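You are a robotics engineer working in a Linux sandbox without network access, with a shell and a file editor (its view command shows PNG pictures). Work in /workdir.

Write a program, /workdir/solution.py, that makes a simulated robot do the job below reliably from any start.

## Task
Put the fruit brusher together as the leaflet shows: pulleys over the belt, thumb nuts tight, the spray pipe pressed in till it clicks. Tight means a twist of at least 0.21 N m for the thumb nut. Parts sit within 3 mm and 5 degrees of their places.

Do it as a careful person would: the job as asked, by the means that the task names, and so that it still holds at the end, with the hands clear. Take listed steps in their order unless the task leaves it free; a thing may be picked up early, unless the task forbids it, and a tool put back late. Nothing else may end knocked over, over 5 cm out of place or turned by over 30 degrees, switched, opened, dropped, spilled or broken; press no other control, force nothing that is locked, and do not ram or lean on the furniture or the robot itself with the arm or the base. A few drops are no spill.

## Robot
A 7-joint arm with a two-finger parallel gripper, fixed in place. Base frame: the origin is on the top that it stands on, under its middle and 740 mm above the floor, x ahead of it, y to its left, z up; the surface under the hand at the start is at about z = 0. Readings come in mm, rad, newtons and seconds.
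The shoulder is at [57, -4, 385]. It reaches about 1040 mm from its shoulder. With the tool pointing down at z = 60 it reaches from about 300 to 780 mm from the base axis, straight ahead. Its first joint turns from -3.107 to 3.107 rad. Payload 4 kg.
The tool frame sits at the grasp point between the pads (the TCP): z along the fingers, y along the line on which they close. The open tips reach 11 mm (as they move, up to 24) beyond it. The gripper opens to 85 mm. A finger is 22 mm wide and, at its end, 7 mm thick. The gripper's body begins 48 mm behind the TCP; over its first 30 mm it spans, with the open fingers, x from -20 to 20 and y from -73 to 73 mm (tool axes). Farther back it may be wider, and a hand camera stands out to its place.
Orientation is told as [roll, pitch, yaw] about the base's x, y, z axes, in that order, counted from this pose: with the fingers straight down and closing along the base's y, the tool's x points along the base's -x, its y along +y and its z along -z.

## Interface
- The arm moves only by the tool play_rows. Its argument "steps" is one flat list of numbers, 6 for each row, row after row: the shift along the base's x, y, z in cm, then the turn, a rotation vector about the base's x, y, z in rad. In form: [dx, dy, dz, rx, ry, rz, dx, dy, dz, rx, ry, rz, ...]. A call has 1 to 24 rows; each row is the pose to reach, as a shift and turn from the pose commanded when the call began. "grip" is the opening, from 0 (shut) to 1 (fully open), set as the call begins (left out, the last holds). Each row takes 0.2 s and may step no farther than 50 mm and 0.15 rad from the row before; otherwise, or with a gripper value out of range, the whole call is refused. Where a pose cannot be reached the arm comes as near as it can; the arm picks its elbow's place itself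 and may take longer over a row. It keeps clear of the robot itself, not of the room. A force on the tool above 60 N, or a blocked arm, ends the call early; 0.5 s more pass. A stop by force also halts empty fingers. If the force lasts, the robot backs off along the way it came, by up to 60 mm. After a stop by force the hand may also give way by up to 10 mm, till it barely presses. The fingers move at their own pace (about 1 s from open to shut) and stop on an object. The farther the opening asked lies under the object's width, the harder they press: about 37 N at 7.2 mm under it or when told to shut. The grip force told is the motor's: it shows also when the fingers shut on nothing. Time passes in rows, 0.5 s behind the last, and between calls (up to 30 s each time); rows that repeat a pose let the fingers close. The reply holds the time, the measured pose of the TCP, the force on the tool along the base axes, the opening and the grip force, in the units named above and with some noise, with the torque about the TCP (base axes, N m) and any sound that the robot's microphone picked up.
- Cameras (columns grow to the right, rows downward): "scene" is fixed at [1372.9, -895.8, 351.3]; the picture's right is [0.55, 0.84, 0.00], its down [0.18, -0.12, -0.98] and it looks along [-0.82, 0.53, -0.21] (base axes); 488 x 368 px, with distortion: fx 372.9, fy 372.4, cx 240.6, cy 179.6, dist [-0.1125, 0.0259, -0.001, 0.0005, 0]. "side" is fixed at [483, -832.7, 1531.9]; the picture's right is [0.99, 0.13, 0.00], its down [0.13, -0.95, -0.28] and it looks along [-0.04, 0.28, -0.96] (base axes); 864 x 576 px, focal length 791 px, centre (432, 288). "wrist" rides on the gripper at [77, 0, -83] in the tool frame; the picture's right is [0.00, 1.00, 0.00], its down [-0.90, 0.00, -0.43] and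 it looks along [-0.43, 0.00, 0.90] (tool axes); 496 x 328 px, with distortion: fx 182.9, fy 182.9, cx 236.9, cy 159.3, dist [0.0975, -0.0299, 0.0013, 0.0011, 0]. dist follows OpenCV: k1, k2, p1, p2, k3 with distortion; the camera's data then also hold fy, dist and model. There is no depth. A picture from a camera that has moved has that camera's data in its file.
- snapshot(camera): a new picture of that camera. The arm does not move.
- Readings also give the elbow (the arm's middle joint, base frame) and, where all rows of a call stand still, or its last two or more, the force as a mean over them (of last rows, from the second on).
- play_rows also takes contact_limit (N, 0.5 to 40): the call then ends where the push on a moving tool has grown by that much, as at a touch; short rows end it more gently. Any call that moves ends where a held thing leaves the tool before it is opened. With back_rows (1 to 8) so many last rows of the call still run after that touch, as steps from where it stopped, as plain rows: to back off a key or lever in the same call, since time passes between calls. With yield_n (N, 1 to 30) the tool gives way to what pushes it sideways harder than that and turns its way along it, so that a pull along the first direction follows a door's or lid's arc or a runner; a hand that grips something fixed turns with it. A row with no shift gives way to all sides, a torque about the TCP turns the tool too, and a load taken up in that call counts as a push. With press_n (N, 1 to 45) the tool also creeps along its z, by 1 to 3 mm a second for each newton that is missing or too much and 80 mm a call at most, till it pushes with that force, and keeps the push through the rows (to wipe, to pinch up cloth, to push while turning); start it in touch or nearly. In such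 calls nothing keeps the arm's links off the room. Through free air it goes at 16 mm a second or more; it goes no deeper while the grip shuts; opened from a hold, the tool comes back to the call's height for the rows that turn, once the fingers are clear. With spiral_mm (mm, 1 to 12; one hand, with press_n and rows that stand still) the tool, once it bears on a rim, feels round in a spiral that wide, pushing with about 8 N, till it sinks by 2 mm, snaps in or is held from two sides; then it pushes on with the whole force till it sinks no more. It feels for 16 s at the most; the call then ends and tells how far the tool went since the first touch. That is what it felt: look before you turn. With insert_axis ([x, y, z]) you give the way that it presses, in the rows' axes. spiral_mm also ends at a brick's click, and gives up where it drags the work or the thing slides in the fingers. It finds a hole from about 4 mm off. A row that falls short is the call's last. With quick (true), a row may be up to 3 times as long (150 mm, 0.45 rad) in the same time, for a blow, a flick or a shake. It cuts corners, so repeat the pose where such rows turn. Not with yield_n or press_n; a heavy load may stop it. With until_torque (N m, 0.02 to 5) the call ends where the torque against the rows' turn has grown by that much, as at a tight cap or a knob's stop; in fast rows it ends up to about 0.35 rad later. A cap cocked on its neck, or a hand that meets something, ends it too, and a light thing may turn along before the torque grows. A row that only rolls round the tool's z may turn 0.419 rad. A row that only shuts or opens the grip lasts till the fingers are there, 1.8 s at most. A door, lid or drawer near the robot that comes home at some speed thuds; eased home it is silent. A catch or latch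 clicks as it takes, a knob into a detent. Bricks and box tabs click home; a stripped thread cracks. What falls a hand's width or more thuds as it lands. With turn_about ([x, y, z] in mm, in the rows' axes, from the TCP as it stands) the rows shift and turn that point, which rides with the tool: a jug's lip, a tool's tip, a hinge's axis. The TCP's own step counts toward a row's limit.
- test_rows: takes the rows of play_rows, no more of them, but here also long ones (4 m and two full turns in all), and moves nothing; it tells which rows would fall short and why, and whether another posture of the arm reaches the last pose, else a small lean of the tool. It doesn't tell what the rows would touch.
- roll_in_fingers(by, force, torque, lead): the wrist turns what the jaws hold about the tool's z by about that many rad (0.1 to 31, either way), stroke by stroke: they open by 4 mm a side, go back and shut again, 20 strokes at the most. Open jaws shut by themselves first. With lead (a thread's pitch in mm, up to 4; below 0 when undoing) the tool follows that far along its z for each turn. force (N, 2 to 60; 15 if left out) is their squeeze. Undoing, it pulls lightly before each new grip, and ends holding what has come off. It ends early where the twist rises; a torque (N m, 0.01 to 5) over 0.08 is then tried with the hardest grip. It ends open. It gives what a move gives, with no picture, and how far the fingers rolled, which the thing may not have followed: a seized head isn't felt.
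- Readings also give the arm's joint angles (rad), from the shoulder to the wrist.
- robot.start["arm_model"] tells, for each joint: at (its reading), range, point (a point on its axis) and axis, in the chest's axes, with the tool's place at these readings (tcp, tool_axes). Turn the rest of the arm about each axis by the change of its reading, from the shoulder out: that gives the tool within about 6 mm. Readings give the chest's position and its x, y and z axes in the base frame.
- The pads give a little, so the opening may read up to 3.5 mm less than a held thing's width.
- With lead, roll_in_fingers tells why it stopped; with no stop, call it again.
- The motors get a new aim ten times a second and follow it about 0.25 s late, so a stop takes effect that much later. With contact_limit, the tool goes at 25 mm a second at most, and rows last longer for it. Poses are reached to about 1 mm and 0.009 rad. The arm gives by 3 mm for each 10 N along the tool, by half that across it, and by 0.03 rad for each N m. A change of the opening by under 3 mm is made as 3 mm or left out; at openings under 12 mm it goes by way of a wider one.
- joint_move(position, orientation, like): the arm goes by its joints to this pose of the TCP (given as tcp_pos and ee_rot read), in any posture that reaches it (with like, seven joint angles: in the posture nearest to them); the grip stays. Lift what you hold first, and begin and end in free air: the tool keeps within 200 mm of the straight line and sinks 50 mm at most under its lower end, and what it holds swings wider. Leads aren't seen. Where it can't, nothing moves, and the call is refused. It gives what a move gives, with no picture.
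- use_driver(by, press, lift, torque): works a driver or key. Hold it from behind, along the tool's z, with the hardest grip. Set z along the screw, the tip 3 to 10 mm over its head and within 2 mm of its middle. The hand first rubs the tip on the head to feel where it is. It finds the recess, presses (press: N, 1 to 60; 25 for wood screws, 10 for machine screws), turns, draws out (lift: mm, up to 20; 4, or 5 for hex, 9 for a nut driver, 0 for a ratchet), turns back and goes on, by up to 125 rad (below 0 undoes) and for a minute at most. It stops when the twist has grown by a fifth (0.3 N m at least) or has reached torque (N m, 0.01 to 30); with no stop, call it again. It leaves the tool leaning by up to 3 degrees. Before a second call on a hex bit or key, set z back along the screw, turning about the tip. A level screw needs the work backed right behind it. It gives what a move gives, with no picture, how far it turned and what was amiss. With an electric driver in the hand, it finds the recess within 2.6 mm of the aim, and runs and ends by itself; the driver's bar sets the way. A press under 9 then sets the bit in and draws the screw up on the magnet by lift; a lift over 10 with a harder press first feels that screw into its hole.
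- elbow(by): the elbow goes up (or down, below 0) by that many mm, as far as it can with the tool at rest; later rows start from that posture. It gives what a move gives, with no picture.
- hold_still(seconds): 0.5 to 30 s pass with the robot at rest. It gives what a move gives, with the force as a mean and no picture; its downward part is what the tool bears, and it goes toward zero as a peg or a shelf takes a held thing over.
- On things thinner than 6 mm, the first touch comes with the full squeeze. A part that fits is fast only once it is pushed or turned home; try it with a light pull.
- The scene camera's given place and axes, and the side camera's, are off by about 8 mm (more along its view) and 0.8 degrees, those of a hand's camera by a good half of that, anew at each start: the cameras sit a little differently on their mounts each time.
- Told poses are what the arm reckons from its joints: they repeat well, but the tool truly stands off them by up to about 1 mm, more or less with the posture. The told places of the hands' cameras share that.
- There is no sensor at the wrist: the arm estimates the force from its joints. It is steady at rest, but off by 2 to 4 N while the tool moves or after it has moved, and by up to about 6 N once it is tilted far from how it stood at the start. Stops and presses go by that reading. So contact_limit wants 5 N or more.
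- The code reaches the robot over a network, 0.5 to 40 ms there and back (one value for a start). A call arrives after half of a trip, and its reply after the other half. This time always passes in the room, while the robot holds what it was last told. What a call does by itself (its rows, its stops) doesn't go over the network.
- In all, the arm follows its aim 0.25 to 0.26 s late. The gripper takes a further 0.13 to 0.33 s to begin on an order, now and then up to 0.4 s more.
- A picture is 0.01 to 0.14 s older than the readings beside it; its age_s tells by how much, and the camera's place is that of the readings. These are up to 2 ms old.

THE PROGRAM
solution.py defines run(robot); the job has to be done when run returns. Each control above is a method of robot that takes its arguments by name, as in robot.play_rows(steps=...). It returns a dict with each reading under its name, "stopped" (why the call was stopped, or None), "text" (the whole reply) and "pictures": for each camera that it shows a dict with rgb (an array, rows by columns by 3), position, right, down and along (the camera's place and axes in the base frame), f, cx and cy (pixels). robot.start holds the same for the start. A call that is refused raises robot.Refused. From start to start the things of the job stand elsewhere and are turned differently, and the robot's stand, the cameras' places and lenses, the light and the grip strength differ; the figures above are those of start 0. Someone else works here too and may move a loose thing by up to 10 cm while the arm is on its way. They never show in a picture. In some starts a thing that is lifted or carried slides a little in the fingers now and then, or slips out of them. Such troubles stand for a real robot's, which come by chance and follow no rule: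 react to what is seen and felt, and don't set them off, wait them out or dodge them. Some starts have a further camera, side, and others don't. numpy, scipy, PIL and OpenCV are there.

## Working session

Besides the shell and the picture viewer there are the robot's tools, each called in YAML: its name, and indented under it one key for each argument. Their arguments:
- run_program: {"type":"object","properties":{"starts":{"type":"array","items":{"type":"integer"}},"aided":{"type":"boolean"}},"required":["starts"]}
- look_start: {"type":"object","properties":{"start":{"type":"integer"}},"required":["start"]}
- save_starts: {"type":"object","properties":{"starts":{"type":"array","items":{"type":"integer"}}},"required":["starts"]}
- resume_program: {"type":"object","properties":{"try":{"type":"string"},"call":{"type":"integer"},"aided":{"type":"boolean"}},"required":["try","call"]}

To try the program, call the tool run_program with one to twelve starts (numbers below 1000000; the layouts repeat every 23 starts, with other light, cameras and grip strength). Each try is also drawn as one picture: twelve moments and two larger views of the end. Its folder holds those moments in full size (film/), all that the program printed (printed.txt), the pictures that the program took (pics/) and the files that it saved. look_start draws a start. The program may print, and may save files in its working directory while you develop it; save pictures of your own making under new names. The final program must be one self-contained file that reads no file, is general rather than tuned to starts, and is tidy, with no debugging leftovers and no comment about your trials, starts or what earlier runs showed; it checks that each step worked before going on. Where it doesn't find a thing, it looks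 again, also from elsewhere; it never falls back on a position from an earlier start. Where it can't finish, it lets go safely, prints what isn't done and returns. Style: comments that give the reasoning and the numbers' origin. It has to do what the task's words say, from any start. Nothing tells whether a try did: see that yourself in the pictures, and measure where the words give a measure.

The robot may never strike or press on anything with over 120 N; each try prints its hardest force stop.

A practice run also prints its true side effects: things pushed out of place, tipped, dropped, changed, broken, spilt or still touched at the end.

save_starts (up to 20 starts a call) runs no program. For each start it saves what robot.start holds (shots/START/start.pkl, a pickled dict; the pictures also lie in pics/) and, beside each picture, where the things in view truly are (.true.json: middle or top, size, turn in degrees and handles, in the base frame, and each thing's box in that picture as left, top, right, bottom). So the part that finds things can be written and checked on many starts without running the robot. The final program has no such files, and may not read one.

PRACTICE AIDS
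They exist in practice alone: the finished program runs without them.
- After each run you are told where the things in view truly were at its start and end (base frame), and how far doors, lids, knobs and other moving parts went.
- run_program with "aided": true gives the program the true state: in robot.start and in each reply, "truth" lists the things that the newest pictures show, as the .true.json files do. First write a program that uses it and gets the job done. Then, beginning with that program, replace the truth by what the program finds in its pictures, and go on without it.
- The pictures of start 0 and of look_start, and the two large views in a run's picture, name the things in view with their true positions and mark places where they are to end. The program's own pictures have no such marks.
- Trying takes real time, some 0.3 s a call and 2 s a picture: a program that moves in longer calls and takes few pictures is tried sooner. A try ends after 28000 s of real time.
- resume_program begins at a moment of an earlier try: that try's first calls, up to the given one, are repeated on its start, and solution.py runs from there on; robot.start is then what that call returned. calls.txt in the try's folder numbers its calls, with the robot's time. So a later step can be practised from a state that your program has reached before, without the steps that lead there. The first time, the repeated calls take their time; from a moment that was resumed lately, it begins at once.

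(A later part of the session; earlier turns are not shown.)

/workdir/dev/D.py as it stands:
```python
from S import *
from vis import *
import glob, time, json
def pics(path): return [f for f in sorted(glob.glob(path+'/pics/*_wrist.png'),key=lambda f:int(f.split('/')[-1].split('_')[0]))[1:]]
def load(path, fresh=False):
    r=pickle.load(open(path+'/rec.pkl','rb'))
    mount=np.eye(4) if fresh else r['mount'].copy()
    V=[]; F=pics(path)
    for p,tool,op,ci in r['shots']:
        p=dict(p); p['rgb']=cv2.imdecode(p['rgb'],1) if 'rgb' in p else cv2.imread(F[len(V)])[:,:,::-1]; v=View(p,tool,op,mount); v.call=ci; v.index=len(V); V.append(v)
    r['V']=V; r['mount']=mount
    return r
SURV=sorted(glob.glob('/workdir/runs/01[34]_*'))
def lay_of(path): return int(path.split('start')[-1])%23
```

```bash
cd /workdir; cat src/f_planning.py; cat dev/m7.py
```

```text
# ----------------------------------------------------------------------------- planning

TABLE = [box((-1500, 1500), (-1500, 1500), (-50, 0))]
ROOM = 20.0  # clearance on the way between two places; the arm lags and cuts corners


class Load:
    """What sweeps through the room with the tool: the hand, and a part in it if there is one."""

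    def __init__(self, opening, shape=None, grip=None):
        self.hand = hand_points(round(opening))
        self.all = self.hand
        if shape is not None:
            self.all = np.r_[self.hand, apply(inverse(grip), shape.points)]


def in_reach(tool):
    """The wrist must be within the arm's span, and not so near that the elbow is at its end."""
    return 275 < wrist_span(tool) < ARM_SPAN


def trace(kinematics, joints, path, obstacles):
    """The joints at the path's end, or None if the arm cannot follow it with its links clear."""
    for tool in path:
        joints = kinematics.solve(joints, tool)
        if joints is None:
            return None
        if obstacles.clearance(kinematics.link_points(joints), 60) < LINK_RADIUS + 5:
            return None
    return joints


def route(kinematics, start, joints, goal, load, obstacles, floor=30.0):
    """The lowest free path from start to goal and the joints at its end, or None.

    It also keeps clear of the height `floor`, under which things may be that aren't known.
    """
    def gaps(tool):
        points = apply(tool, load.all)
        return np.array([obstacles.clearance(points, ROOM), points[:, 2].min() - floor])

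    ends = [(tool, gaps(tool)) for tool in (start, goal)]

    def free(tool):
        # Near an end the path need not have more room than that end has.
        need = [np.minimum(gap - 0.5 + 0.2 * apart(tool, end)[0], ROOM) for end, gap in ends]
        return (gaps(tool) >= np.minimum(*need)).all()

    for rise, bulge in ((0, 0), (1, 0), (25, 0), (50, 0), (80, 0), (120, 0), (80, 50), (120, -50),
                        (170, 0), (150, 100), (230, 0), (300, 0)):
        path = swing(start, joints, goal, rise, bulge)
        if not all(map(in_reach, path[1:])):
            continue
        steps = (straight(a, b, 24, 0.08) for a, b in zip([start] + path, path))
        if all(map(free, itertools.chain.from_iterable(steps))):
            arrived = trace(kinematics, joints, path, obstacles)
            if arrived is not None:
                return path, arrived
    return None


def viewpoints(target, distance, twist=0.0, outward=12 * DEG, sideways=0.0):
    """Tool poses that show the target from this distance, nearest to the wished-for first."""
    bearing = polar(pose(target, DOWN))[0]
    changes = itertools.product(range(-50, 51, 10), (0, -20, 20), (0, -50, 50))
    for lean, side, spin in sorted(changes, key=lambda c: abs(c[0]) + 1.2 * abs(c[1]) + abs(c[2])):
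        tool = from_polar([bearing, 0, 0, wrap(twist + spin * DEG), sideways + side * DEG,
                           -outward - lean * DEG])
        tool[:3, 3] = target - tool[:3, :3] @ (CAMERA + distance * SIGHT)
        if in_reach(tool):
            yield tool


BACK = 55.0   # the hand looks at a part from this far back along its fingers
PEEK = 12.0   # a held part is measured this far above its first possible touch
RELEASE = 8.0  # the fingers open by this much to let go
RISE = 45.0   # a part is lifted by this much before it is carried off


def lean_of(tool):
    return math.acos(np.clip(-tool[2, 2], -1, 1))


def strain(tool):
    """How unhandy a pose is: leaning, wound up in the wrist, or at the end of the reach."""
    return ((lean_of(tool) / 0.5) ** 2 + (polar(tool)[3] / 2.6) ** 4
            + max(0, wrist_span(tool) - 690) / 25)


class Grasp:
    """A way to hold a part: `grip` is the tool's pose in the part's frame.

    Jaws that come askew first turn the part square to them, to the pose `squared`.
    """

    def __init__(self, thing, tool, squared, width, cost, fitting):
        self.thing, self.width, self.cost = thing, width, cost
        self.grip, self.squaring = inverse(squared) @ tool, inverse(thing.place) @ squared
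        self.askew = apart(squared, thing.place)[1] > 4 * DEG
        self.fitting = fitting and not self.askew  # whether the part can be put in with it
        self.slant = math.acos(np.clip(-self.grip[2, 2], -1, 1))
        self.opening, self.escape, self.deep = None, None, False  # the planner fills these in

    @property
    def tool(self):
        return self.thing.place @ self.squaring @ self.grip

    def close(self):
        self.thing.place, self.squaring = self.thing.place @ self.squaring, np.eye(4)
        self.thing.perched = False

    def resting(self, tip=0.0):
        """The part's axes if it is set down after about this turn round the jaws' axis."""
        lying = (self.thing.place @ self.squaring)[:3, :3]
        return self.thing.handling.levelled(rot(self.tool[:3, 1] * tip) @ lying)

    def righted(self):
        """The same for a turn that rights a fallen part, if the hand then clears the table.

        Beside a small part it does up to a lean of 66 degrees.  The pipe is tall enough for the
        hand to lie on its side, so it can be turned about its crossbar.  A bar on its edge is let
        go at a tilt: past atan(16 / 20) = 39 degrees it falls onto its face by itself.
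        """
        lying = self.resting()
        if self.thing.shape is PIPE:
            return arc(lying[:, 2], Z) @ lying
        if self.thing.shape is BAR:
            outward = np.cross(self.thing.middle, Z) @ lying[:, 0]
            tilt = rot(lying[:, 0] * math.copysign(50 * DEG, outward))
            return tilt @ lying if abs(lying[2, 2]) < 0.7 else None
        for axes in map(self.resting, (90 * DEG, -90 * DEG)):
            if axes[2, 2] > lying[2, 2] + 0.5 and (axes @ self.grip[:3, :3])[2, 2] < -0.4:
                return axes
        return None

    @property
    def lift(self):
        """Straight up out of the notches of a rack, then on with a step aside if need be.

        From deep between other things it goes twice as high, to have room to swing.
        """
        corners = [(0, 15), (0.65, 16), (1, RISE)] + [(1, 2 * RISE)] * self.deep
        return [pose(share * self.escape) @ raised(self.tool, height) for share, height in corners]

    @property
    def load(self):
        return Load(self.width, self.thing.shape, self.grip)


def grasps(thing):
    """The grasps that are within reach, the handiest first."""
    handling, result = thing.handling, []
    points, length = apply(thing.place, thing.shape.points), thing.place[:3, :3] @ handling.length
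    for (jaw, (axis, width)), offset in itertools.product(
            enumerate(handling.jaws + handling.other_jaws), handling.offsets):
        across = unit(np.cross(length, Z + 1e-6)) if axis is None else thing.place[:3, :3] @ axis
        if abs(across[2]) > 0.45:
            continue
        point = thing.middle + offset * length
        if axis is not None:
            point[2] = points[np.linalg.norm((points - point)[:, :2], axis=1) < 20, 2].max()
            point[2] -= handling.sink
        for skew, roll in itertools.product(handling.skews, handling.rolls):
            facing = rot(Z * (math.atan2(-across[0], across[1]) + skew)) @ rot(X * roll)
            closing = across if axis is None else facing[:, 1]
            squared = pose(point, arc(across, closing)) @ pose(-point) @ thing.place
            # Squaring a part is less sure where it has to tilt than where it only has to swing.
            squaring = apart(squared, thing.place)[1] + 2 * abs(closing[2] - across[2])
            price = squaring / 0.1 + abs(offset) / 20 + width / 50
            fitting = jaw < len(handling.jaws) and abs(offset) <= 60
            for flip, pitch, (k, bite) in itertools.product(
                    (0, math.pi), handling.pitches, enumerate(handling.bites)):
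                axes = facing @ rot(Z * flip) @ rot(Y * pitch) @ DOWN
                tool = pose(point + axes[:, 2] * (bite - finger_tip(width)), axes)
                if in_reach(tool):
                    eye = np.abs(apply(inverse(squared) @ tool, CAMERA)[:2])
                    blind = np.maximum(handling.eye - eye, 0).sum() / 8
                    cost = price + strain(tool) + 0.7 * k + blind
                    result.append(Grasp(thing, tool, squared, width, cost, fitting))
    return sorted(result, key=lambda grasp: grasp.cost)


class Planner:
    """Plans how one part gets from where it lies to one of several goals."""

    def __init__(self, kinematics, thing, scenery, holders):
        self.kinematics, self.thing = kinematics, thing
        self.scenery = Solids(scenery)
        self.others = Solids(scenery + holders + TABLE)
        self.itself = Solids(moved(thing.place, thing.shape.room))
        self.all = Solids(scenery + holders + TABLE + moved(thing.place, thing.shape.room))

    def clear(self, tools, points, margin, solids=None):
        return all(in_reach(tool) and (solids or self.others).clearance(
            apply(tool, points), margin + 1) >= margin for tool in tools)

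    def can_take(self, grasp):
        """Whether the hand gets to the part and away with it; settles the opening and escape."""
        way = [backed(grasp.tool, distance) for distance in np.linspace(0, BACK, 5)]
        if not self.clear(way[:1], hand_points(round(grasp.width)), 2):
            return False
        points = apply(inverse(grasp.tool) @ self.thing.place, self.thing.shape.points)
        width = 2 * np.abs(points[np.abs(points[:, 0]) < 15, 1]).max()
        for gap in (9, 6.5, 4):
            grasp.opening = round(min(width, grasp.width + 16) + 2 * gap)
            hand = hand_points(grasp.opening)
            if self.clear(way, hand, 2.5) and self.clear(way, hand, 2, self.itself):
                break
        else:
            return False
        # A roller's end may lie under the robot's plate.  Just out of its notches it has 12 mm
        # of play along its axle, and more than that along the rack.
        load, across = grasp.load, unit(grasp.tool[:3, 1] * [1, 1, 0])
        escapes = [12 * np.cross(Z, across)] + [step * across for step in (12, 30, 55, 85)]
        room = min(2, self.scenery.clearance(apply(grasp.tool, load.all)) - 0.1)
        for grasp.escape in [0 * X] + [side * step for step in escapes for side in (1, -1)]:
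            way = straight(*grasp.lift[1:3], 7)
            if self.clear(way, load.hand, 2) and self.clear(way, load.all, room, self.scenery):
                higher = straight(way[-1], raised(way[-1], RISE), 7)
                grasp.deep = (not self.clear(way[-1:], load.all, ROOM)
                              and self.clear(higher[-1:], load.all, ROOM)
                              and self.clear(higher, load.all, 2))
                return True
        return False

    def can_put(self, grasp, goal):
        """Whether the hand gets down to the goal with the part, opens there and comes away."""
        tool = goal @ grasp.grip
        down = [raised(tool, height) for height in (0, 15, 30, 50, 75)]
        away = [backed(tool, distance) for distance in np.linspace(0, BACK, 5)]
        return (self.clear(away, hand_points(round(grasp.width + RELEASE)), 1.2)
                and self.clear(down, hand_points(round(grasp.width)), 1.2))

    def carry(self, grasp, start, joints, goal, height):
        """The path that brings the held part to this height over the goal, or None."""
        tool = goal @ grasp.grip
        high = raised(tool, height + 25)
        way = route(self.kinematics, start, joints, high, grasp.load, self.others)
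        if way and trace(self.kinematics, way[1], straight(high, tool) + [backed(tool, BACK)],
                         self.others) is not None:
            return way[0] + straight(high, raised(tool, height), 13)
        return None

    def best_goals(self, grasp, goals, count):
        """The handiest few of these (cost, goal) pairs that suit the grasp, at full cost."""
        ranked = [(cost + strain(goal @ grasp.grip), goal) for cost, goal in goals
                  if (goal @ grasp.grip)[2, 2] < 0.2 and in_reach(goal @ grasp.grip)]
        ranked.sort(key=lambda pair: pair[0])
        return list(itertools.islice((p for p in ranked if self.can_put(grasp, p[1])), count))

    def plan(self, start, joints, candidates, goals_for, height):
        """A grasp, the path to where it is looked at, and a goal; or None."""
        takeable = filter(self.can_take, candidates)
        for _ in range(6 if self.thing.perched else 3):
            batch = [(grasp, self.best_goals(grasp, goals_for(grasp), 3))
                     for grasp in itertools.islice(takeable, 10)]
            batch = [(grasp, goals) for grasp, goals in batch if goals]
            for grasp, goals in sorted(batch, key=lambda pair: pair[0].cost + pair[1][0][0]):
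                path, lifted = self.reach_for(grasp, start, joints)
                for _, goal in goals if path else []:
                    if self.carry(grasp, grasp.lift[-1], lifted, goal, height):
                        return grasp, path, goal
        return None

    def reach_for(self, grasp, start, joints):
        """The path to where the part is looked at, and the joints once it is lifted."""
        hover = backed(grasp.tool, BACK)
        way = route(self.kinematics, start, joints, hover, Load(grasp.opening), self.all)
        lifted = trace(self.kinematics, way[1], straight(hover, grasp.tool) + grasp.lift,
                       self.others) if way else None
        return (None, None) if lifted is None else (way[0], lifted)

    def plan_slide(self, start, joints, goal):
        """A grasp with which to slide the part level to the goal, and the path to it; or None."""
        places = straight(self.thing.place, goal, 20)
        for grasp in itertools.islice(filter(self.can_take, grasps(self.thing)), 40):
            way = [place @ grasp.grip for place in places]
            if self.clear(way, hand_points(round(grasp.width)), 5) and self.can_put(grasp, goal):
                path, lifted = self.reach_for(grasp, start, joints)
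                way = [grasp.tool] + way + [backed(way[-1], BACK)]
                if path and trace(self.kinematics, lifted, way, self.others) is not None:
                    return grasp, path
        return None


def stand_places(start, others, table):
    """Places to which the pipe's stand can slide without touching anything, the nearest first."""
    points = np.r_[PIPE.points[::3], skin(PIPE_STAND, 12)]
    corners = skin(PIPE_STAND, 300)
    room = min(others.clearance(apply(start, points)) - 0.5, 8)
    moves = itertools.product(range(-120, 121, 30), range(-210, 211, 30), range(-80, 81, 20))
    for x, y, angle in sorted(moves, key=lambda m: math.hypot(m[0], m[1], 1.5 * m[2]))[1:]:
        goal = start @ upright(x, y, 0, angle * DEG)
        if inset(table, apply(goal, corners)) > 15 and all(
                others.clearance(apply(place, points), 9) >= room
                for place in straight(start, goal, 10, 0.1)):
            yield goal
from mock import *
from D import load
W=pickle.load(open('worlds.pkl','rb')); SH={s.name:s for s in COUNTS}
r=load('/workdir/runs/047_start942'); path=[k for k in W if int(k.split('start')[-1])%23==942%23][0]
j=M(Robot(W[path][3])); j.W=W[path]; j.survey(); j.frame=r['frame']; j.table=r['table']; j.things=[]; j.racked=[]
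for n,p in r['world']: j.mind_holder(Thing(SH[n],p))
for n,p,f in r['things']:
    t=Thing(SH[n],p); t.fitted=f; j.things.append(t)
thing=min(j.loose(SPONGE),key=lambda t:apart(t.place,j.frame)[0])
v=r['V'][51]; c=[c for c in r['calls'] if c['c']<=185][-1]
j.robot.q=j.arm.joints=c['q']; j.robot.aim=j.arm.aim=j.arm.tool=c['tool']; j.robot.w=j.arm.width=52; j.robot.hold=52
held,slid=[p for k,i,n,p,s in r['notes'] if i==51 and k in('held','slid')]
for name,place in (('held',held),('slid',slid)):
    thing.place=place; g=Grasp(thing,v.tool,place,52,0,True); P=j.planner(thing)
    goal=min((j.frame@AXLES[2]@w for w in thing.handling.twins),key=lambda w:apart(w,held)[1]); tool=goal@g.grip
    print(name,(inverse(j.frame)@tool)[:3].round(2),P.can_put(g,goal))
    print([round(P.others.clearance(apply(raised(tool,h),hand_points(52))),1) for h in (0,15,30,50,75)],[round(P.others.clearance(apply(backed(tool,h),hand_points(60))),1) for h in np.linspace(0,55,5)],[round(wrist_span(raised(tool,h))) for h in (0,15,30,50,75)],[round(wrist_span(backed(tool,h))) for h in np.linspace(0,55,5)])
goals=j.resting_goals(g,g.resting(),0); print(len(goals)); best=P.best_goals(g,goals,10); print(len(best))
for cst,gl in best: print(round(cst,1),apply(inverse(j.frame),gl[:3,3]).round(),P.carry(g,j.arm.aim,j.arm.joints,gl,PEEK) is not None)
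print(P.others.clearance(apply(j.arm.aim,g.load.all)), wrist_span(j.arm.aim), j.arm.joints)
```

```bash
cd /workdir; cat src/d_shapes.py
```

```text
# ---------------------------------------------------------------------------- the parts

def line(a, b, count):
    """Edge samples (place and direction) on a straight edge."""
    a, b = np.array(a, float), np.array(b, float)
    t = (np.arange(count)[:, None] + 1) / (count + 1)
    return np.c_[a + t * (b - a), np.tile(unit(b - a), (count, 1))]


def ring(centre, radius, count, first=X, second=Y):
    angle = np.arange(count)[:, None] * 2 * math.pi / count
    return np.c_[centre + radius * (np.cos(angle) * first + np.sin(angle) * second),
                 np.cos(angle) * second - np.sin(angle) * first]


def flanks(a, b, radius, count, eye):
    """Edge samples on the two lines along which the eye sees a cylinder's outline."""
    a, b = np.array(a, float), np.array(b, float)
    along = unit(b - a)
    toward = eye - a - along * ((eye - a) @ along)
    cosine = min(radius / max(np.linalg.norm(toward), 1e-6), 1.0)
    toward = unit(toward + 1e-9)
    sideways = np.cross(along, toward) * math.sqrt(1 - cosine ** 2)
    offsets = [radius * (cosine * toward + side * sideways) for side in (-1, 1)]
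    return np.concatenate([line(a + offset, b + offset, count) for offset in offsets])


def mirrored(edges, signs=((1, 1, 1), (-1, 1, 1), (1, -1, 1), (-1, -1, 1))):
    """The edges of one quarter, repeated in the other three."""
    return [edge * np.tile(sign, 2) for edge in edges for sign in signs]


class Shape:
    """What a thing looks like and what room it takes, in its own frame.

    For a loose part, `patch` is the length and width of the spot of colour that it makes from
    above, and `rests` are the poses it can lie in, the usual one first, with that spot's
    middle over the origin.  `middle` is the point of the part that makes the spot, and
    `painted` the solids that have its colour, if not all do.
    `fine` edges are too small to count from more than 210 away.  `black` points lie inside a
    black piece that is outside the painted ones.
    """

    def __init__(self, name, solids, sharp, cylinders=(), fine=(), room=None, colour="pale",
                 painted=None, black=None, patch=None, middle=(0, 0, 0), rests=()):
        self.name, self.colour, self.cylinders, self.fine = name, colour, cylinders, fine
        self.solids, self.painted, self.black = solids, painted or solids, black
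        self.opaque = Solids(solids)
        self.room = solids if room is None else room  # a plainer hull, for clearance
        self.sharp = np.concatenate(sharp)
        self.patch, self.middle = patch, np.array(middle, float)
        self.rests = [pose(Z * height, rot(np.multiply(tilt, DEG))) @ pose(-self.middle)
                      for height, tilt in rests]

    def points(self):
        return skin(self.room, 7)

    def size(self):
        return np.linalg.norm(self.points - self.middle, axis=1).max()

    def core(self):
        """Points well inside the part, where nothing else can be."""
        return self.middle + 0.8 * (self.points - self.middle)

    def edges(self, eye):
        near = [edge for edge in self.fine if np.linalg.norm(edge[0, :3] - eye) < 210]
        return np.concatenate([self.sharp] + near + [flanks(*c, eye) for c in self.cylinders])


# The frame's origin is on the table between its two studs; y points to the belt, and the
# sockets for the pipe are at -x.
NOTCHES = (-87.0, -29.0, 29.0, 87.0)
PLATE_TOP, WALL_Y, WALL_TOP, NOTCH_FLOOR = 6.4, 85.0, 75.0, 45.0
STUD_TOP, SOCKET_X, SOCKET_TOP = 105.3, -134.0, 79.5
BELT = box((-110, 110), (102, 117), (0, 50.5))


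def frame_shape():
    solids, sharp, cylinders = [box((-149, 124), (-102, 121), (0, 6.4)), BELT], [], []
    ends = [-122] + [x + side * 10.5 for x in NOTCHES for side in (-1, 1)] + [122]
    for y in (-WALL_Y, WALL_Y):
        faces = (y - 5, y + 5)
        solids.append(box((-122, 122), faces, (0, NOTCH_FLOOR)))
        for a, b in zip(ends[::2], ends[1::2]):  # the five teeth, with 1.9 mm chamfers
            solids.append(box((a, b), faces, (NOTCH_FLOOR - 1, WALL_TOP)))
            for face in faces:
                sharp.append(line((a + 2, face, WALL_TOP), (b - 2, face, WALL_TOP), 6))
                sharp += [line((x, face, NOTCH_FLOOR), (x, face, WALL_TOP - 3), 4) for x in (a, b)]
            for x in (a + 1.9 * (a > -122), b - 1.9 * (b < 122)):
                sharp.append(line((x, faces[0], WALL_TOP), (x, faces[1], WALL_TOP), 2))
        for x in NOTCHES:
            for side in (-1, 1):
                sharp.append(line((x - 10.5, y + 5 * side, NOTCH_FLOOR),
                                  (x + 10.5, y + 5 * side, NOTCH_FLOOR), 4))
        for face in faces:
            sharp.append(line((-122, face, 6.4), (122, face, 6.4), 16))
            sharp.append(line((122, face, 6.4), (122, face, NOTCH_FLOOR), 5))
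        socket = (SOCKET_X, y, 10), (SOCKET_X, y, SOCKET_TOP)
        solids += [rod(*socket, 11), rod((0, y, WALL_TOP), (0, y, STUD_TOP), 4)]
        solids += [rod((x, y, WALL_TOP), (x, y, 86.3), 3) for x in (-58, 58)]
        sharp += [ring(socket[1], 11, 16), ring(socket[1], 8.3, 12), ring((0, y, STUD_TOP), 3, 8)]
        sharp += [ring((x, math.copysign(60, y), 7.4), 4.2, 6) for x in (-135.2, 110)]  # screws
        cylinders += [(*socket, 11, 6), ((0, y, 92), (0, y, STUD_TOP - 2), 4, 4)]
    for (x0, x1), (y0, y1), z, count in (((-149.2, 124.2), (-102.1, 121.2), 6.4, 18),
                                         ((-110, 110), (102, 117), 50.5, 3)):
        sharp += [line((x0, y, z), (x1, y, z), 20) for y in (y0, y1)]
        sharp += [line((x, y0, z), (x, y1, z), count) for x in (x0, x1)]
    return Shape("frame", solids, sharp, cylinders, colour="green")


def block_shape():
    """28 x 19 x 30 from its foot: grooves for the wall in its ends, a slot for the axle on top."""
    solids = [box((-10, 10), (-9.5, 9.5), (0, 16))]
    for sx in (-1, 1):
        solids.append(box((4.5 * sx, 10 * sx), (-9.5, 9.5), (0, 30)))
        solids += [box((9 * sx, 14 * sx), (5.5 * sy, 9.5 * sy), (0, 30)) for sy in (-1, 1)]
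    quarter = [line((14, 9.5, 0), (14, 9.5, 30), 7), line((14, 5.5, 0), (14, 5.5, 30), 5),
               line((4.5, 9.5, 16), (4.5, 9.5, 29), 4), line((0, 9.5, 16), (4.5, 9.5, 16), 1),
               line((5.9, 0, 30), (5.9, 9.5, 30), 3), line((5, 9.5, 30), (14, 9.5, 30), 4),
               line((0, 9.5, 0), (14, 9.5, 0), 4)]
    for z in (0, 30):
        quarter += [line((14, 5.5, z), (14, 9.5, z), 1), line((10, 5.5, z), (14, 5.5, z), 1),
                    line((10, 0, z), (10, 5.5, z), 2)]
    return Shape("bearing block", solids, mirrored(quarter),
                 room=[box((-14, 14), (-9.5, 9.5), (0, 30))], patch=(22, 22), middle=(0, 0, 15),
                 rests=[(15, 0 * X), (9.5, 90 * X), (14, 90 * Y)])


# The rack's share of one roller: a floor, and two rails with notches for the axle.
RACK_AXLE = 32.6
RACK = [box((-50, 50), (-94, 94), (-RACK_AXLE, -26))]
RACK += [box((-50, 50), (side * 76, side * 94), (-RACK_AXLE, 6)) for side in (-1, 1)]


def roller_shape(name, colour):
    """From the middle of its body, with y along the axle toward the pulley."""
    parts = [(-67.3, 67.3, 26), (-73.7, 73.7, 8), (-95.7, 102, 4), (102, 116, 13)]
    solids = [rod(Y * a, Y * b, radius) for a, b, radius in parts]
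    sharp = [ring(Y * y, radius, count, X, Z) for y, radius, count in
             ((-67.3, 25, 28), (67.3, 25, 28), (-95.7, 4, 8), (102, 13, 16), (116, 13, 16))]
    cylinders = [(Y * -65, Y * 65, 26, 20), (Y * -96, Y * -75, 4, 6), (Y * 75, Y * 102, 4, 6),
                 (Y * 102, Y * 116, 13, 4)]
    # The black hubs and the axle's tip tell the place along the axle, as no ring of a brush does.
    fine = [ring(Y * y, radius, 20, X, Z) for y, radius in
            ((-95.7, 4), (-73.7, 4), (73.7, 4), (-67.4, 12.3), (67.4, 12.3))]
    pulley = np.concatenate([ring(Y * y, 7, 8, X, Z)[:, :3] for y in (106, 112)])
    return Shape(name, solids, sharp, cylinders, fine, colour=colour, painted=solids[:1],
                 black=pulley, patch=(135, 50), rests=[(RACK_AXLE, -90 * Z), (26, -90 * Z)])


def bar_shape():
    """220 x 20 x 16 from its foot, with holes for the stud and the two pins."""
    quarter = [line((110, 10, 0), (110, 10, 16), 2)]
    sharp = []
    for z in (0, 16):
        quarter += [line((0, 10, z), (110, 10, z), 14), line((110, 0, z), (110, 10, z), 3)]
        sharp += [ring((x, 0, z), radius, 10) for x, radius in ((-58, 3.9), (0, 4.7), (58, 3.9))]
    return Shape("clamp bar", [box((-110, 110), (-10, 10), (0, 16))], sharp + mirrored(quarter),
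                 patch=(220, 20), middle=(0, 0, 8), rests=[(8, 0 * X), (10, 90 * X)])


def nut_shape():
    """An eight-sided knob, 29.7 across its flats (these face x and y), on a round collar."""
    corners = [16.1 * rot(Z * (k + 0.5) * 45 * DEG) @ X for k in range(9)]
    sharp = [ring((0, 0, 23), 3.9, 10), ring((0, 0, 0), 3.9, 10), ring((0, 0, 0), 8, 14)]
    for a, b in zip(corners, corners[1:]):
        sharp += [line(a + z * Z, b + z * Z, 4) for z in (9, 23)] + [line(a + 9 * Z, a + 23 * Z, 2)]
    collar = (0, 0, 0), (0, 0, 9.5), 8
    slabs = [moved(turn(Z, k * 45 * DEG), [box((-14.85, 14.85), (-6.15, 6.15), (9, 23))])[0]
             for k in range(4)]
    # On its side it lies on a flat of the knob, or tipped onto the collar's rim.
    rests = [(15, 0 * X), (8, 180 * X), (14.85, 90 * X), (15.45, 53 * X)]
    return Shape("thumb nut", slabs + [rod(*collar)], sharp, [(*collar, 3)],
                 room=[rod((0, 0, 9), (0, 0, 23), 15.5), rod(*collar)], colour="red",
                 patch=(26, 26), middle=(0, 0, 15), rests=rests)


PIPE_LEG = 96.0      # from the crossbar's axis down to the legs' ends
PIPE_STORED = 100.0  # the crossbar's height while the legs are in the stand
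PIPE_STAND = [box((-23, 23), (-108, 108), (-PIPE_STORED, 23 - PIPE_STORED))]


def pipe_shape():
    """From the middle of its crossbar, which runs along y; legs and nozzles point down."""
    cylinders, solids = [((0, -66, 0), (0, 66, 0), 6, 24)], [rod((0, -85, 0), (0, 85, 0), 6)]
    for side in (-1, 1):
        leg = (0, side * WALL_Y, -18), (0, side * WALL_Y, -PIPE_LEG + 14)
        cylinders.append((*leg, 6, 12))
        solids.append(rod((0, side * WALL_Y, -6), (0, side * WALL_Y, -PIPE_LEG), 6))
        for angle in np.arange(1, 5) * 18 * DEG:  # the bend, of radius 16.5
            at = np.array([0, side * (68.5 + 16.5 * math.cos(angle)), 16.5 * (math.sin(angle) - 1)])
            along = np.array([0, -side * math.sin(angle), math.cos(angle)])
            cylinders.append((at - along, at + along, 6, 1))
    nozzles = [((0, y, -7), (0, y, -16)) for y in (-45, 0, 45)]
    cylinders += [(*nozzle, 3.7, 2) for nozzle in nozzles]
    hiding = [rod((0, -70, 0), (0, 70, 0), 6)]
    hiding += [rod((0, y, -16), (0, y, -PIPE_LEG), 6) for y in (-WALL_Y, WALL_Y)]
    ends = [ring((0, y, 1 - PIPE_LEG), 5.8, 24) for y in (-WALL_Y, WALL_Y)]
    return Shape("spray pipe", hiding, [ring(end, 3, 4) for _, end in nozzles], cylinders, ends,
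                 room=solids + [rod(*nozzle, 4) for nozzle in nozzles], patch=(160, 10),
                 rests=[(PIPE_STORED, 90 * Z), (6, 120 * unit([-1, 1, 1]))])  # stored; lying flat


LEAN = 60 * DEG


def on_leaflet(u, v):
    """A point of the leaflet's face, u to the right of its lower edge's middle and v up it."""
    return np.array([u, v * math.cos(LEAN), 4.7 + v * math.sin(LEAN)])


def leaflet_shape():
    """A board of 420 x 300 that leans back on a prop.  It faces -y."""
    corners = [on_leaflet(u, v) for u, v in ((-210, 0), (210, 0), (210, 300), (-210, 300))]
    sharp = [line(a, b, 30) for a, b in zip(corners, corners[1:] + corners[:1])]
    board = moved(shift(0, 0, 4.7) @ turn(X, LEAN), [box((-210, 210), (0, 300), (-6, 0))])
    return Shape("leaflet", board, sharp, room=board + [box((-150, 150), (90, 230), (0, 140))])


FRAME, BLOCK, BAR, NUT = frame_shape(), block_shape(), bar_shape(), nut_shape()
BRUSH, SPONGE = roller_shape("brush roller", "blue"), roller_shape("sponge roller", "yellow")
PIPE, LEAFLET = pipe_shape(), leaflet_shape()


class Handling:
    """How a part is gripped and put in.

    jaws: axes of the part along which the fingers may close, with its width there.  A round
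        part has no such axis: the fingers close across its length.
    other_jaws: the same for grips that will not do to put it in.
    sink: the fingers aim this far under its top (at a round part's axis), and reach on by one
        of `bites`.
    length, offsets: the part's long axis, and how far along it that point may lie.  Beyond 60
        the part may droop, so such a grip only serves to fetch it.
    rolls, pitches, skews (degrees): the hand may lean toward a finger, lean along the jaws, and
        stand askew.
    twins: turns of the part that make no difference.
    ups: axes of the part that may point up when it lies on the table.
    entry: the way from the first possible touch down to the seat.
    drop: the height over the seat at which it is let go.
    steepest: the most that the hand should lean when it puts the part in.
    eye: how far off the part's middle the camera should be, along x and y, to see it well.
    holder: what the part is stored in, in the part's frame.
    """

    def __init__(self, jaws, sink, bites, twins, entry, other_jaws=(), ups=(), length=Y,
                 offsets=(0,), rolls=(0,), pitches=(0, 13, 26, 39, 50, 58, 64, 70), skews=(0,),
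                 drop=0.0, steepest=180, eye=(0, 0), holder=()):
        self.jaws, self.other_jaws, self.ups = jaws, list(other_jaws), ups
        self.sink, self.bites, self.length, self.offsets = sink, bites, length, offsets
        self.rolls, self.pitches, self.skews = (
            sorted({sign * angle * DEG for angle in angles for sign in (1, -1)})
            for angles in (rolls, pitches, skews))
        self.twins, self.entry, self.drop = twins, entry, drop
        self.steepest, self.eye, self.holder = steepest * DEG, np.array(eye), list(holder)

    def levelled(self, axes):
        """The nearest way for a part with these axes to lie on the table."""
        if not self.ups:
            length = axes @ self.length
            return arc(length, unit(length * [1, 1, 0])) @ axes
        return arc(axes @ max(self.ups, key=lambda up: (axes @ up)[2]), Z) @ axes


def turns(axis, count):
    return [turn(axis, k * 2 * math.pi / count) for k in range(count)]


FLATS = [twin[:3, 0] for twin in turns(Z, 8)]
ROLLING = Handling([(None, 52)], 26, (8, 4), turns(Y, 72), 14, offsets=(0, 25, -25),
                   rolls=range(0, 61, 10), pitches=(0, 15, 30), holder=RACK)
HANDLING = {
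    BLOCK: Handling([(Y, 19)], 9, (9, 4, -1), turns(Z, 2), 30, other_jaws=[(X, 28), (Z, 30)],
                    ups=(Z, -Z, X, -X, Y, -Y), skews=(0, 12, 24, 36), steepest=27),
    BRUSH: ROLLING,
    SPONGE: ROLLING,
    # The rollers' ends leave room only for a shallow grip, so the bar falls the last 3 mm.
    BAR: Handling([(Y, 20)], 4, (4, 2), turns(Z, 2), 30.3, other_jaws=[(Z, 16)], ups=(Z, -Z, Y, -Y),
                  length=X, offsets=(0, 30, -30, 60, -60, 103, -103), rolls=(0, 20), skews=(0, 12),
                  drop=3, steepest=14),
    # The nut slides over the stud's tip and meets the thread 7 mm above the bar.
    NUT: Handling([(flat, 29.7) for flat in FLATS[:4]], 7, (7, 3), turns(Z, 8), 14.3,
                  other_jaws=[(Z, 23)], ups=[Z, -Z] + FLATS, skews=(0, 12), drop=7, steepest=1),
    # The fingers go between two nozzles.  From straight above, the crossbar would hide the legs.
    PIPE: Handling([(None, 12)], 6, (7.5, 3.5, 1), turns(Z, 2), PIPE_LEG - 74, ups=(Z, X, -X),
                   offsets=(23, -23), rolls=range(0, 61, 10), pitches=(0, 15, 30, 45),
                   eye=(35, 120), holder=PIPE_STAND),
}
COUNTS = {BRUSH: 2, SPONGE: 2, PIPE: 1, BAR: 2, NUT: 2, BLOCK: 8}  # large ones first
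AXLES = [shift(x, 0, NOTCH_FLOOR + 20) for x in NOTCHES]  # with the pulleys over the belt
SEATS = {
    BLOCK: [shift(x, y, NOTCH_FLOOR) for y in (WALL_Y, -WALL_Y) for x in NOTCHES],
    BRUSH: AXLES,
    SPONGE: AXLES,
    BAR: [shift(0, y, WALL_TOP) for y in (WALL_Y, -WALL_Y)],
    NUT: [shift(0, y, WALL_TOP + 16) for y in (WALL_Y, -WALL_Y)],
    PIPE: [shift(SOCKET_X, 0, SOCKET_TOP + 74)],
}


class Thing:
    """One of the parts, and where it was last seen."""

    def __init__(self, shape, place, perched=False):
        self.shape, self.place, self.handling = shape, place, HANDLING[shape]
        self.fitted = False
        self.perched = perched  # whether it has fallen onto other things
        self.moves = 0  # how often it has been set down on the table

    @property
    def middle(self):
        return apply(self.place, self.shape.middle)

    @property
    def stored(self):
        """Whether it lies as it does in its holder."""
        return (bool(self.handling.holder) and not self.perched
                and abs(self.place[2, 3] - self.shape.rests[0][2, 3]) < 3)

    def twin(self, place):
        """Of the poses that look like this one, the one nearest to the part's own."""
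        return min((place @ twin for twin in self.handling.twins),
                   key=lambda twin: apart(twin, self.place)[1])

    def is_at(self, place, distance, angle):
        return within(self.twin(place), self.place, distance, angle)
```

```bash
cd /workdir; cat src/b_arm.py src/g_workshop.py
```

```text
# --------------------------------------------------------------------------- the robot

DOWN = np.diag([-1.0, 1.0, -1.0])  # the tool's axes when roll, pitch and yaw are 0
OPEN = 85.0                        # the widest opening
SHOULDER = np.array([60.0, 0.0, 385.0])
WRIST = 309.5                      # from the TCP back to the middle of the wrist
ARM_SPAN = 730.0                   # upper arm 421 plus forearm 314, short of dead straight
EASY_POSTURE = np.array([0.0, 0.5, 0.0, 1.4, 0.0, 1.2, 0.0])  # elbow up, wrist unwound

# The robot's own stand: foot, plate, the arm's column, and a pole with its flange.
STAND = [rod((0, 0, 0), (0, 0, 68), 110), box((-91, 122), (-132, 217), (67, 103)),
         rod((60, 0, 100), (60, 0, 430), 48), rod((-50, 167, 100), (-50, 167, 1300), 28),
         rod((-50, 167, 100), (-50, 167, 118), 46)]


def finger_tip(opening):
    """How far the tips reach beyond the TCP: they swing on links 57.5 long."""
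    return math.sqrt(57.5 ** 2 - (opening / 2 - 5.7) ** 2) - 33.0


def finger_solids(opening):
    """Both fingers in the tool's frame: pad, its backing, and the widening knuckle."""
    tip, inner = finger_tip(opening), opening / 2
    layers = [(11, 0, 7, 0, 37), (8, 7, 11, 6, 37), (14, 0, 22, 37, 47), (19.5, 0, 31, 47, 60)]
    return [box((-x, x), (side * (inner + near), side * (inner + far)), (tip - low, tip - high))
            for x, near, far, low, high in layers for side in (-1, 1)]


def body_solids(opening):
    """The rest of the hand: links, palm, barrel, camera, its counterpart, wrist module."""
    outer = min(opening / 2 + 40, 73)
    links = [box((-20, 20), (side * opening / 2, side * outer), (finger_tip(opening) - 60, -56))
             for side in (-1, 1)]
    return links + [box((-20, 20), (-40, 40), (-48, -56)), box((-20, 20), (-69, 69), (-56, -93)),
                    rod((0, 0, -93), (0, 0, -250), 40), box((66, 99), (-15, 15), (-118, -79)),
                    box((-58, -36), (-22, 22), (-121, -82)), box((30, 78), (-48, 48), (-170, -137))]


@functools.lru_cache(maxsize=None)
def hand_points(opening):
    """Points on the hand, close enough on the fingers that no pin fits between them."""
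    return np.concatenate([skin(finger_solids(opening), 6), skin(body_solids(opening), 11)])


def polar(tool):
    """A tool pose as bearing, radius and height about the first joint, twist and lean.

    The twist is 0 with the camera on the outer side, where the last joint is near 0.
    """
    x, y, z = tool[:3, 3] - SHOULDER * [1, 1, 0]
    bearing = math.atan2(y, x)
    axes = rot(Z * -bearing) @ tool[:3, :3]
    lean = np.cross(-Z, axes[:, 2])
    sine = np.linalg.norm(lean)
    lean *= math.atan2(sine, -axes[2, 2]) / max(sine, 1e-9)
    return np.array([bearing, math.hypot(x, y), z, yaw_of(rot(-lean) @ axes), lean[0], lean[1]])


def from_polar(values):
    bearing, radius, z, twist, lean_x, lean_y = values
    axes = rot(Z * bearing) @ rot([lean_x, lean_y, 0]) @ rot(Z * (twist + math.pi)) @ DOWN
    return pose((SHOULDER[0] + radius * math.cos(bearing), radius * math.sin(bearing), z), axes)


def raised(tool, height):
    return shift(0, 0, height) @ tool


def backed(tool, distance):
    return tool @ shift(0, 0, -distance)


def wrist_span(tool):
    return np.linalg.norm(tool[:3, 3] - WRIST * tool[:3, 2] - SHOULDER)


class Kinematics:
    """Foresees the joint angles along a path, and with them where the arm's links go."""

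    def __init__(self, start):
        model = start["arm_model"]
        chest = pose(start["chest position"], np.array(start["chest axes"]).T)
        self.at = np.array(model["at"])
        self.low, self.high = np.array(model["range"]).T + [[0.06], [-0.06]]
        self.points = apply(chest, model["point"])
        self.axes = unit(model["axis"]) @ chest[:3, :3].T
        self.tool = chest @ pose(model["tcp"], orthonormal(np.array(model["tool_axes"]).T))

    def forward(self, joints):
        """The tool's pose, and each joint's point and axis."""
        matrix, offset = np.eye(3), np.zeros(3)
        points, axes = np.empty((7, 3)), np.empty((7, 3))
        for i, change in enumerate(joints - self.at):
            points[i], axes[i] = matrix @ self.points[i] + offset, matrix @ self.axes[i]
            matrix = matrix @ rot(self.axes[i] * change)
            offset = points[i] - matrix @ self.points[i]
        return pose(offset, matrix) @ self.tool, points, axes

    def solve(self, joints, goal):
        """The joints at a nearby pose, moved as little as may be, as the arm does; or None."""
        for _ in range(10):
            tool, points, axes = self.forward(joints)
            error = np.r_[(goal[:3, 3] - tool[:3, 3]) / 1000,
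                          cv2.Rodrigues(goal[:3, :3] @ tool[:3, :3].T)[0].ravel()]
            if np.abs(error).max() < 0.001:
                return joints
            jacobian = np.r_[np.cross(axes, tool[:3, 3] - points).T / 1000, axes.T]
            for _ in range(2):  # the second time without the joints that would pass their ends
                step = jacobian.T @ np.linalg.solve(jacobian @ jacobian.T + 1e-5 * np.eye(6), error)
                stuck = (((joints <= self.low) & (step < 0)) | ((joints >= self.high) & (step > 0)))
                if not stuck.any():
                    break
                jacobian[:, stuck] = 0
            step *= min(1, 0.3 / max(np.abs(step).max(), 1e-9))
            joints = np.clip(joints + step, self.low, self.high)
        return None

    def link_points(self, joints):
        """Middles of balls (radius LINK_RADIUS) that cover the upper arm, forearm and wrist."""
        _, points, _ = self.forward(joints)
        shoulder, elbow, wrist, flange = points[[1, 3, 5, 6]]
        return np.r_[np.linspace(shoulder, elbow, 12)[4:], np.linspace(elbow, wrist, 9),
                     np.linspace(wrist, flange, 6)[:2]]


LINK_RADIUS = 50.0


class Arm:
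    """Moves the robot and keeps count of its commanded pose, which the rows start from."""

    def __init__(self, robot):
        self.robot = robot
        self.kinematics = Kinematics(robot.start)
        self.heard = ""
        self.read(robot.start)
        self.aim = self.tool

    def read(self, reply):
        self.reply = reply
        axes = Rotation.from_euler("xyz", reply["ee_rot"]).as_matrix() @ DOWN
        self.tool = pose(reply["tcp_pos"], axes)
        self.joints = np.array(reply["joint angles"], float)
        self.width = reply["grip_width"]
        self.heard += "".join(line for line in reply["text"].splitlines() if "heard" in line)

    def play(self, path, **options):
        """Run the poses as rows.  Gives why the call stopped, or None."""
        for first in range(0, len(path), 24):
            rows = path[first:first + 24]
            steps = [np.r_[(row[:3, 3] - self.aim[:3, 3]) / 10, rotvec(row @ inverse(self.aim))]
                     for row in rows]
            self.read(self.robot.play_rows(steps=np.ravel(steps).tolist(), **options))
            why = self.reply["stopped"]
            if not why and "out of reach" in self.reply["text"]:
                why = "out of reach"
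            if why:
                self.aim = self.tool
                if "left the tool" in why:
                    raise Dropped(why)
                return why
            self.aim = rows[-1]
        return None

    def follow(self, path):
        """Go along a path through free air and come to rest at its end."""
        why = self.play(path + path[-1:])
        if why:
            raise Setback(why)
        # In free air the tool rests within 1 mm of its aim.  A little more is an error of count.
        if not within(self.tool, self.aim, 8, 0.04):
            self.relax()
            raise Setback("something holds the hand back")
        if not within(self.tool, self.aim, 1.5, 0.015):
            self.aim = self.tool

    def go(self, goal, step=45.0):
        self.follow(straight(self.aim, goal, step))

    def feel(self, path, force):
        """Go slowly along a path; True if a touch of that force ended it early."""
        why = self.play(path + path[-1:], contact_limit=force)
        if why and "force on the tool" not in why:
            raise Setback(why)
        return bool(why)

    def press(self, force, **options):
        """Push straight down with this force for a moment."""
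        self.play([self.aim] * 4, press_n=force, insert_axis=[0, 0, -1], **options)
        self.relax()

    def relax(self):
        """Take the load off the tool: a stop at the lightest touch puts the aim where it is."""
        self.feel([raised(self.aim, -depth) for depth in (1, 2)], 0.5)
        self.aim = self.tool

    def grip(self, opening):
        self.play([self.aim], grip=opening / OPEN)

    def roll(self, angle, **options):
        """Turn what is between the fingers, stroke by stroke.  True if its twist stopped that."""
        self.read(self.robot.roll_in_fingers(by=angle, **options))
        self.aim = self.tool
        return "twist" in (self.reply["stopped"] or "")

    def ease_posture(self):
        """Bring the elbow up and the joints away from their ends, with the tool high and free."""
        like = EASY_POSTURE + np.eye(7)[0] * polar(self.aim)[0]
        like[6] = self.twist()
        angles = Rotation.from_matrix(self.aim[:3, :3] @ DOWN).as_euler("xyz")
        try:
            self.read(self.robot.joint_move(position=self.aim[:3, 3].tolist(),
                                            orientation=angles.tolist(), like=like.tolist()))
        except self.robot.Refused as refusal:
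            raise Setback(str(refusal))
        self.aim = self.tool

    def twist(self):
        return unwound_twist(self.aim, self.joints)


def unwound_twist(tool, joints):
    """The polar twist, counted on past half a turn on the side where the last joint is."""
    return joints[6] + wrap(polar(tool)[3] - joints[6])


def swing(start, joints, goal, rise, bulge):
    """A path round the first joint from start to goal, `rise` higher and `bulge` farther out."""
    a, b = polar(start), polar(goal)
    a[3] = unwound_twist(start, joints)
    t = np.linspace(0, 1, 81)
    values = a + t[:, None] * (b - a)
    if rise:
        # Up, over at one height, and down.
        values[:, 1] += bulge
        values[:, 2] = max(a[2], b[2]) + rise
    dense = [from_polar(v) for v in values]
    if rise:
        dense = straight(start, dense[0], 9) + dense + straight(dense[-1], goal, 9)
    path, last = [], start
    for here, then in zip(dense, dense[1:] + [None]):
        if then is None or not within(last, then, 47, 0.145):
            path.append(here)
            last = here
    return path


# ------------------------------------------------------------------------- the workshop

# Where to look, in the frame's own frame: a ring of places about 250 apart, which is half of
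# what one picture covers, so that each part shows in several.
TABLE_AREA = (-640, 680), (-330, 330)
SURVEY = ((-200, 60), (-440, 60), (-440, -170), (-200, -190), (50, -190), (290, -170),
          (520, -150), (520, 90), (290, 110), (100, 150))


class Workshop:
    """Knows where everything is, and moves the camera to find out."""

    def __init__(self, robot):
        self.robot, self.arm = robot, Arm(robot)
        self.mount = np.eye(4)
        self.frame = self.leaflet = self.table = self.order = None
        self.things = []
        self.racked = []    # the poses of rollers in the rack; it stays when they are gone
        self.stand = None   # the pose of the pipe in its stand, likewise
        self.lost_at = {shape: [] for shape in COUNTS}  # where such parts went missing
        self.spins = itertools.cycle((0, 45, -45))  # so that each hunt looks from other sides

    @property
    def holders(self):
        solids = [solid for place in self.racked for solid in moved(place, RACK)]
        return solids + ([] if self.stand is None else moved(self.stand, PIPE_STAND))

    def parts(self, *without):
        return [solid for thing in self.things if thing not in without
                for solid in moved(thing.place, thing.shape.room)]

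    def scenery(self, *without):
        solids = STAND + self.parts(*without)
        for place, shape in ((self.frame, FRAME), (self.leaflet, LEAFLET)):
            if place is not None:
                solids += moved(place, shape.room)
        return solids

    def background(self, shape, *without):
        """What may hide a part of this shape.  A part's own holder overlaps it, so is left out."""
        return Solids(self.scenery(*without) + ([] if HANDLING[shape].holder else self.holders))

    def loose(self, *shapes):
        """The parts of these shapes that are still to be fitted, the nearest first."""
        loose = [thing for thing in self.things if thing.shape in shapes and not thing.fitted]
        return sorted(loose, key=lambda thing: np.linalg.norm(thing.middle[:2] - SHOULDER[:2]))

    def missing(self, shape):
        return COUNTS[shape] - sum(thing.shape is shape for thing in self.things)

    # Looking

    def look(self):
        picture = self.robot.snapshot(camera="wrist")["pictures"]["wrist"]
        return View(picture, self.arm.tool, self.arm.width, self.mount)

    def travel(self, tools):
        """Take the empty hand to the first of these poses that it can get to, and can open at."""
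        floor = 280 if self.leaflet is None else 110  # the leaflet is 265 high, the pipe 106
        obstacles, load = Solids(self.scenery() + self.holders + TABLE), Load(self.arm.width)
        for tool in tools:
            points = apply(tool, np.r_[load.all, hand_points(OPEN)])
            if obstacles.clearance(points) < ROOM or points[:, 2].min() < floor:
                continue
            way = route(self.arm.kinematics, self.arm.aim, self.arm.joints, tool, load, obstacles,
                        floor)
            if way:
                with contextlib.suppress(Setback):
                    self.arm.follow(way[0])
                    return True
        return False

    def look_at(self, target, distance, **wishes):
        """A list with a view of the target; it is empty if the camera cannot get there."""
        if not self.travel(viewpoints(target, distance, **wishes)):
            return []
        if self.arm.width < OPEN - 5:
            self.arm.grip(OPEN)  # open fingers hide the least
        return [self.look()]

    def tour(self, distance, twist=0.0):
        return [view for x, y in SURVEY
                for view in self.look_at(apply(self.frame, (x, y, 0)), distance, twist=twist)]

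    def rest(self):
        """Take the hand up clear of everything, and set the arm at ease there."""
        arm = self.arm
        bearing = polar(pose(self.frame[:3, 3], DOWN))[0]
        places = [from_polar([bearing, radius, 390, 0, 0, 0]) for radius in (480, 560, 400)]
        with contextlib.suppress(Setback):
            if not self.travel(places):
                arm.feel(straight(arm.aim, raised(backed(arm.aim, 50), 50), 5), 15)
                if not self.travel(places):
                    return
            arm.ease_posture()

    def survey(self):
        """Find the frame, the leaflet, the table and the parts, and read the leaflet."""
        arm = self.arm
        arm.go(raised(arm.aim, max(0, 390 - arm.aim[2, 3])))
        if arm.joints[1] < 0 or abs(arm.joints[2]) > 1.3:
            with contextlib.suppress(Setback):
                arm.ease_posture()
        views = self.find_fixtures() + self.tour(320)
        fixed = Solids(STAND + moved(self.frame, FRAME.solids))
        self.leaflet, _ = fit(views, LEAFLET, search(views, LEAFLET, [self.leaflet], 20, fixed),
                              LEANING, fixed, (4, 3, 2))
        self.table = find_table(views, self.frame, Solids(self.scenery()))
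        self.order = read_leaflet(views, self.leaflet, fixed)
        for distance, twist in itertools.product((300, 230, 380), (0, 90)):
            if self.order is None:
                closer = self.look_at(apply(self.leaflet, on_leaflet(156, 60)), distance,
                                      twist=twist * DEG)
                self.order = read_leaflet(closer, self.leaflet, fixed)
        if self.order is None:
            raise GiveUp("the order of the rollers could not be read")
        self.take_stock(views)
        # A part that isn't known is also an obstacle that isn't known.
        if any(map(self.missing, COUNTS)):
            self.take_stock(views + self.tour(260, 90 * DEG))

    def find_fixtures(self):
        """Find the frame and the leaflet, and calibrate the camera.  Gives the views taken."""
        views = []
        for distance, bearing in itertools.product((470, 400), (0, -45, 45, -90, 90)):
            views += self.look_at(SHOULDER * X + 480 * rot(Z * bearing * DEG) @ X, distance)
            self.frame = find_frame(views[-3:])
            if self.frame is not None:
                break
        else:
            raise GiveUp("the frame was not found")
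        for x, y in itertools.product((0, -150, 150), (130, 0)):
            views += self.look_at(apply(self.frame, (x, y, 0)), 450)
            self.calibrate(views, 3)
            self.leaflet = find_leaflet(views[-3:], self.frame)
            if self.leaflet is not None:
                break
        else:
            raise GiveUp("the leaflet was not found")
        # Views from well apart in turn and lean tell the mount's errors from the frame's.
        for spin in (0, 40, -40):
            for twist, outward, sideways in ((0, 35, 0), (130, 0, 15), (0, -10, 0), (-130, 0, -15)):
                views += self.look_at(apply(self.frame, (0, 0, 40)), 250,
                                      twist=(twist + spin) * DEG, outward=outward * DEG,
                                      sideways=sideways * DEG)
            if self.calibrate(views, 5) > SURE:
                break
        return views

    def calibrate(self, views, passes):
        """Mend the mount and the frame's pose, by some 7 mm a pass.  Gives how well they fit."""
        near = best_views(views, apply(self.frame, (0, 0, 40)), 7)
        for _ in range(passes if near else 0):
            self.frame = fit_mount(near, FRAME, self.frame)
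        return agreement(near, FRAME, self.frame)

    def take_stock(self, views, area=TABLE_AREA):
        """Add the missing parts that these views show.  What is unsure gets a closer look."""
        for shape in filter(self.missing, COUNTS):
            for place, share in find_parts(views, shape, self.frame, self.table, area,
                                           self.background(shape), self.missing(shape)):
                room = self.background(shape).clearance(apply(place, shape.core))
                if not self.missing(shape) or room < 0:
                    continue
                thing = Thing(shape, place)
                self.things.append(thing)
                if share > SURE and place[2, 2] > 0.9:
                    self.mind_holder(thing)
                    continue
                closer = self.look_at(thing.middle, 240) + best_views(views, thing.middle, 1)
                # The table's rim alone can bear out half of the pipe's edges.
                least = 0.6 if shape is PIPE else LIKELY
                if not closer or not self.relocate(thing, closer, 20, least):
                    self.things.remove(thing)

    def mind_holder(self, thing):
        """A stored part tells where its holder is."""
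        if thing.stored and thing.shape is PIPE:
            self.stand = thing.place
        elif thing.stored:
            self.racked = [place for place in self.racked if apart(place, thing.place)[0] > 60]
            self.racked.append(thing.place)

    def relocate(self, thing, views, span, least=LIKELY):
        """Bring a loose part's pose up to date, if the views show it near where it was."""
        shape, others = thing.shape, self.background(thing.shape, thing)
        if thing.perched:
            place = search(views, shape, [thing.place], span, others)
            place, share = fit(views, shape, place, (2, 2, 2, 0.05, 0.05, 0.05), others)
        else:
            along = thing.place[:3, :3] @ shape.rests[0][0, :3]
            spot = on_ground(self.frame, upright(*thing.middle, math.atan2(along[1], along[0])))
            # From above, one view may take the pipe's crossbar for the same at another height.
            rests = shape.rests
            if shape is PIPE and len(views) == 1:
                rests = rests[:1] if thing.stored else rests[1:]
            # One view may not show what tells a roller's ends apart, and a bar's are alike.
            reversal = 0.15 if shape in (BRUSH, SPONGE, BAR) else 0.0
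            place, share = locate(views, shape, spot, span, others, rests, reversal)
        note("relocate", thing, place, share, views)
        if share < least:
            return False
        thing.place = thing.twin(out_of_table(shape, place))
        self.mind_holder(thing)
        return True

    def add_perched(self, shape, near, views):
        """Add a missing part that these views show on or in other things near this place."""
        known = Solids(self.scenery() + self.holders + TABLE)
        alike = self.parts(*(thing for thing in self.things if thing.shape.colour != shape.colour))
        alike += STAND + moved(self.leaflet, LEAFLET.solids) + moved(self.frame, [BELT])
        vacant = [self.frame @ seat for seat in SEATS[shape] if all(
            apart(self.frame @ seat, thing.place)[0] > 12 for thing in self.things)]
        place, share = find_seated(views, shape, vacant, known)
        if share < SURE:
            guesses = colour_poses(views, shape, near, alike, self.table)
            place, share = settle(views, shape, guesses, known)
        note("perched", shape, place, share, views, near, self)
        thing = Thing(shape, place, perched=True)
        # With the part out of sight, the best fit may be one of its kind that is known already.
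        if share < POSSIBLE or any(np.linalg.norm(other.middle - thing.middle) < 12
                                   for other in self.things):
            return
        self.things.append(thing)
        if share < SURE:
            closer = [view for side in (-1, 1) for view in self.look_at(
                thing.middle, 210, twist=side * 50 * DEG, sideways=side * 15 * DEG)]
            thing.place, share = settle(closer + views[:1], shape, [place], known)
            note("perched", shape, thing.place, share, closer + views[:1], near, self)
            if share < LIKELY:
                self.things.remove(thing)

    def hunt_near(self, shape, near, spin):
        """Look for a missing part round this place: on the table, then on other things."""
        x, y, _ = apply(inverse(self.frame), near)
        views = []
        for twist, outward, sideways in ((0, 5, 0), (100, 20, 10), (-100, -5, -15)):
            if self.missing(shape):
                views += self.look_at(np.r_[near[:2], 40], 280, twist=(twist + spin) * DEG,
                                      outward=outward * DEG, sideways=sideways * DEG)
                if len(views) > 1:
                    self.take_stock(views, ((x - 300, x + 300), (y - 300, y + 300)))
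        if len(views) > 1 and self.missing(shape):
            self.add_perched(shape, near, views)

    def hunt(self, shape):
        """Look for the missing parts of a shape: where they were lost, then all over the table."""
        spin = next(self.spins) if self.missing(shape) else 0
        # The last two places count, as what was lost last may have been a false find.
        for near in self.lost_at[shape][:-3:-1]:
            self.hunt_near(shape, near, spin)
        for distance, twist in ((320, 0), (260, 90)):
            if self.missing(shape):
                self.take_stock(self.tour(distance, (twist + spin) * DEG))

    def forget(self, thing):
        self.things.remove(thing)
        elsewhere = [near for near in self.lost_at[thing.shape]
                     if np.linalg.norm((near - thing.middle)[:2]) > 60]
        self.lost_at[thing.shape] = elsewhere + [thing.middle]


def note(*args):
    pass
```

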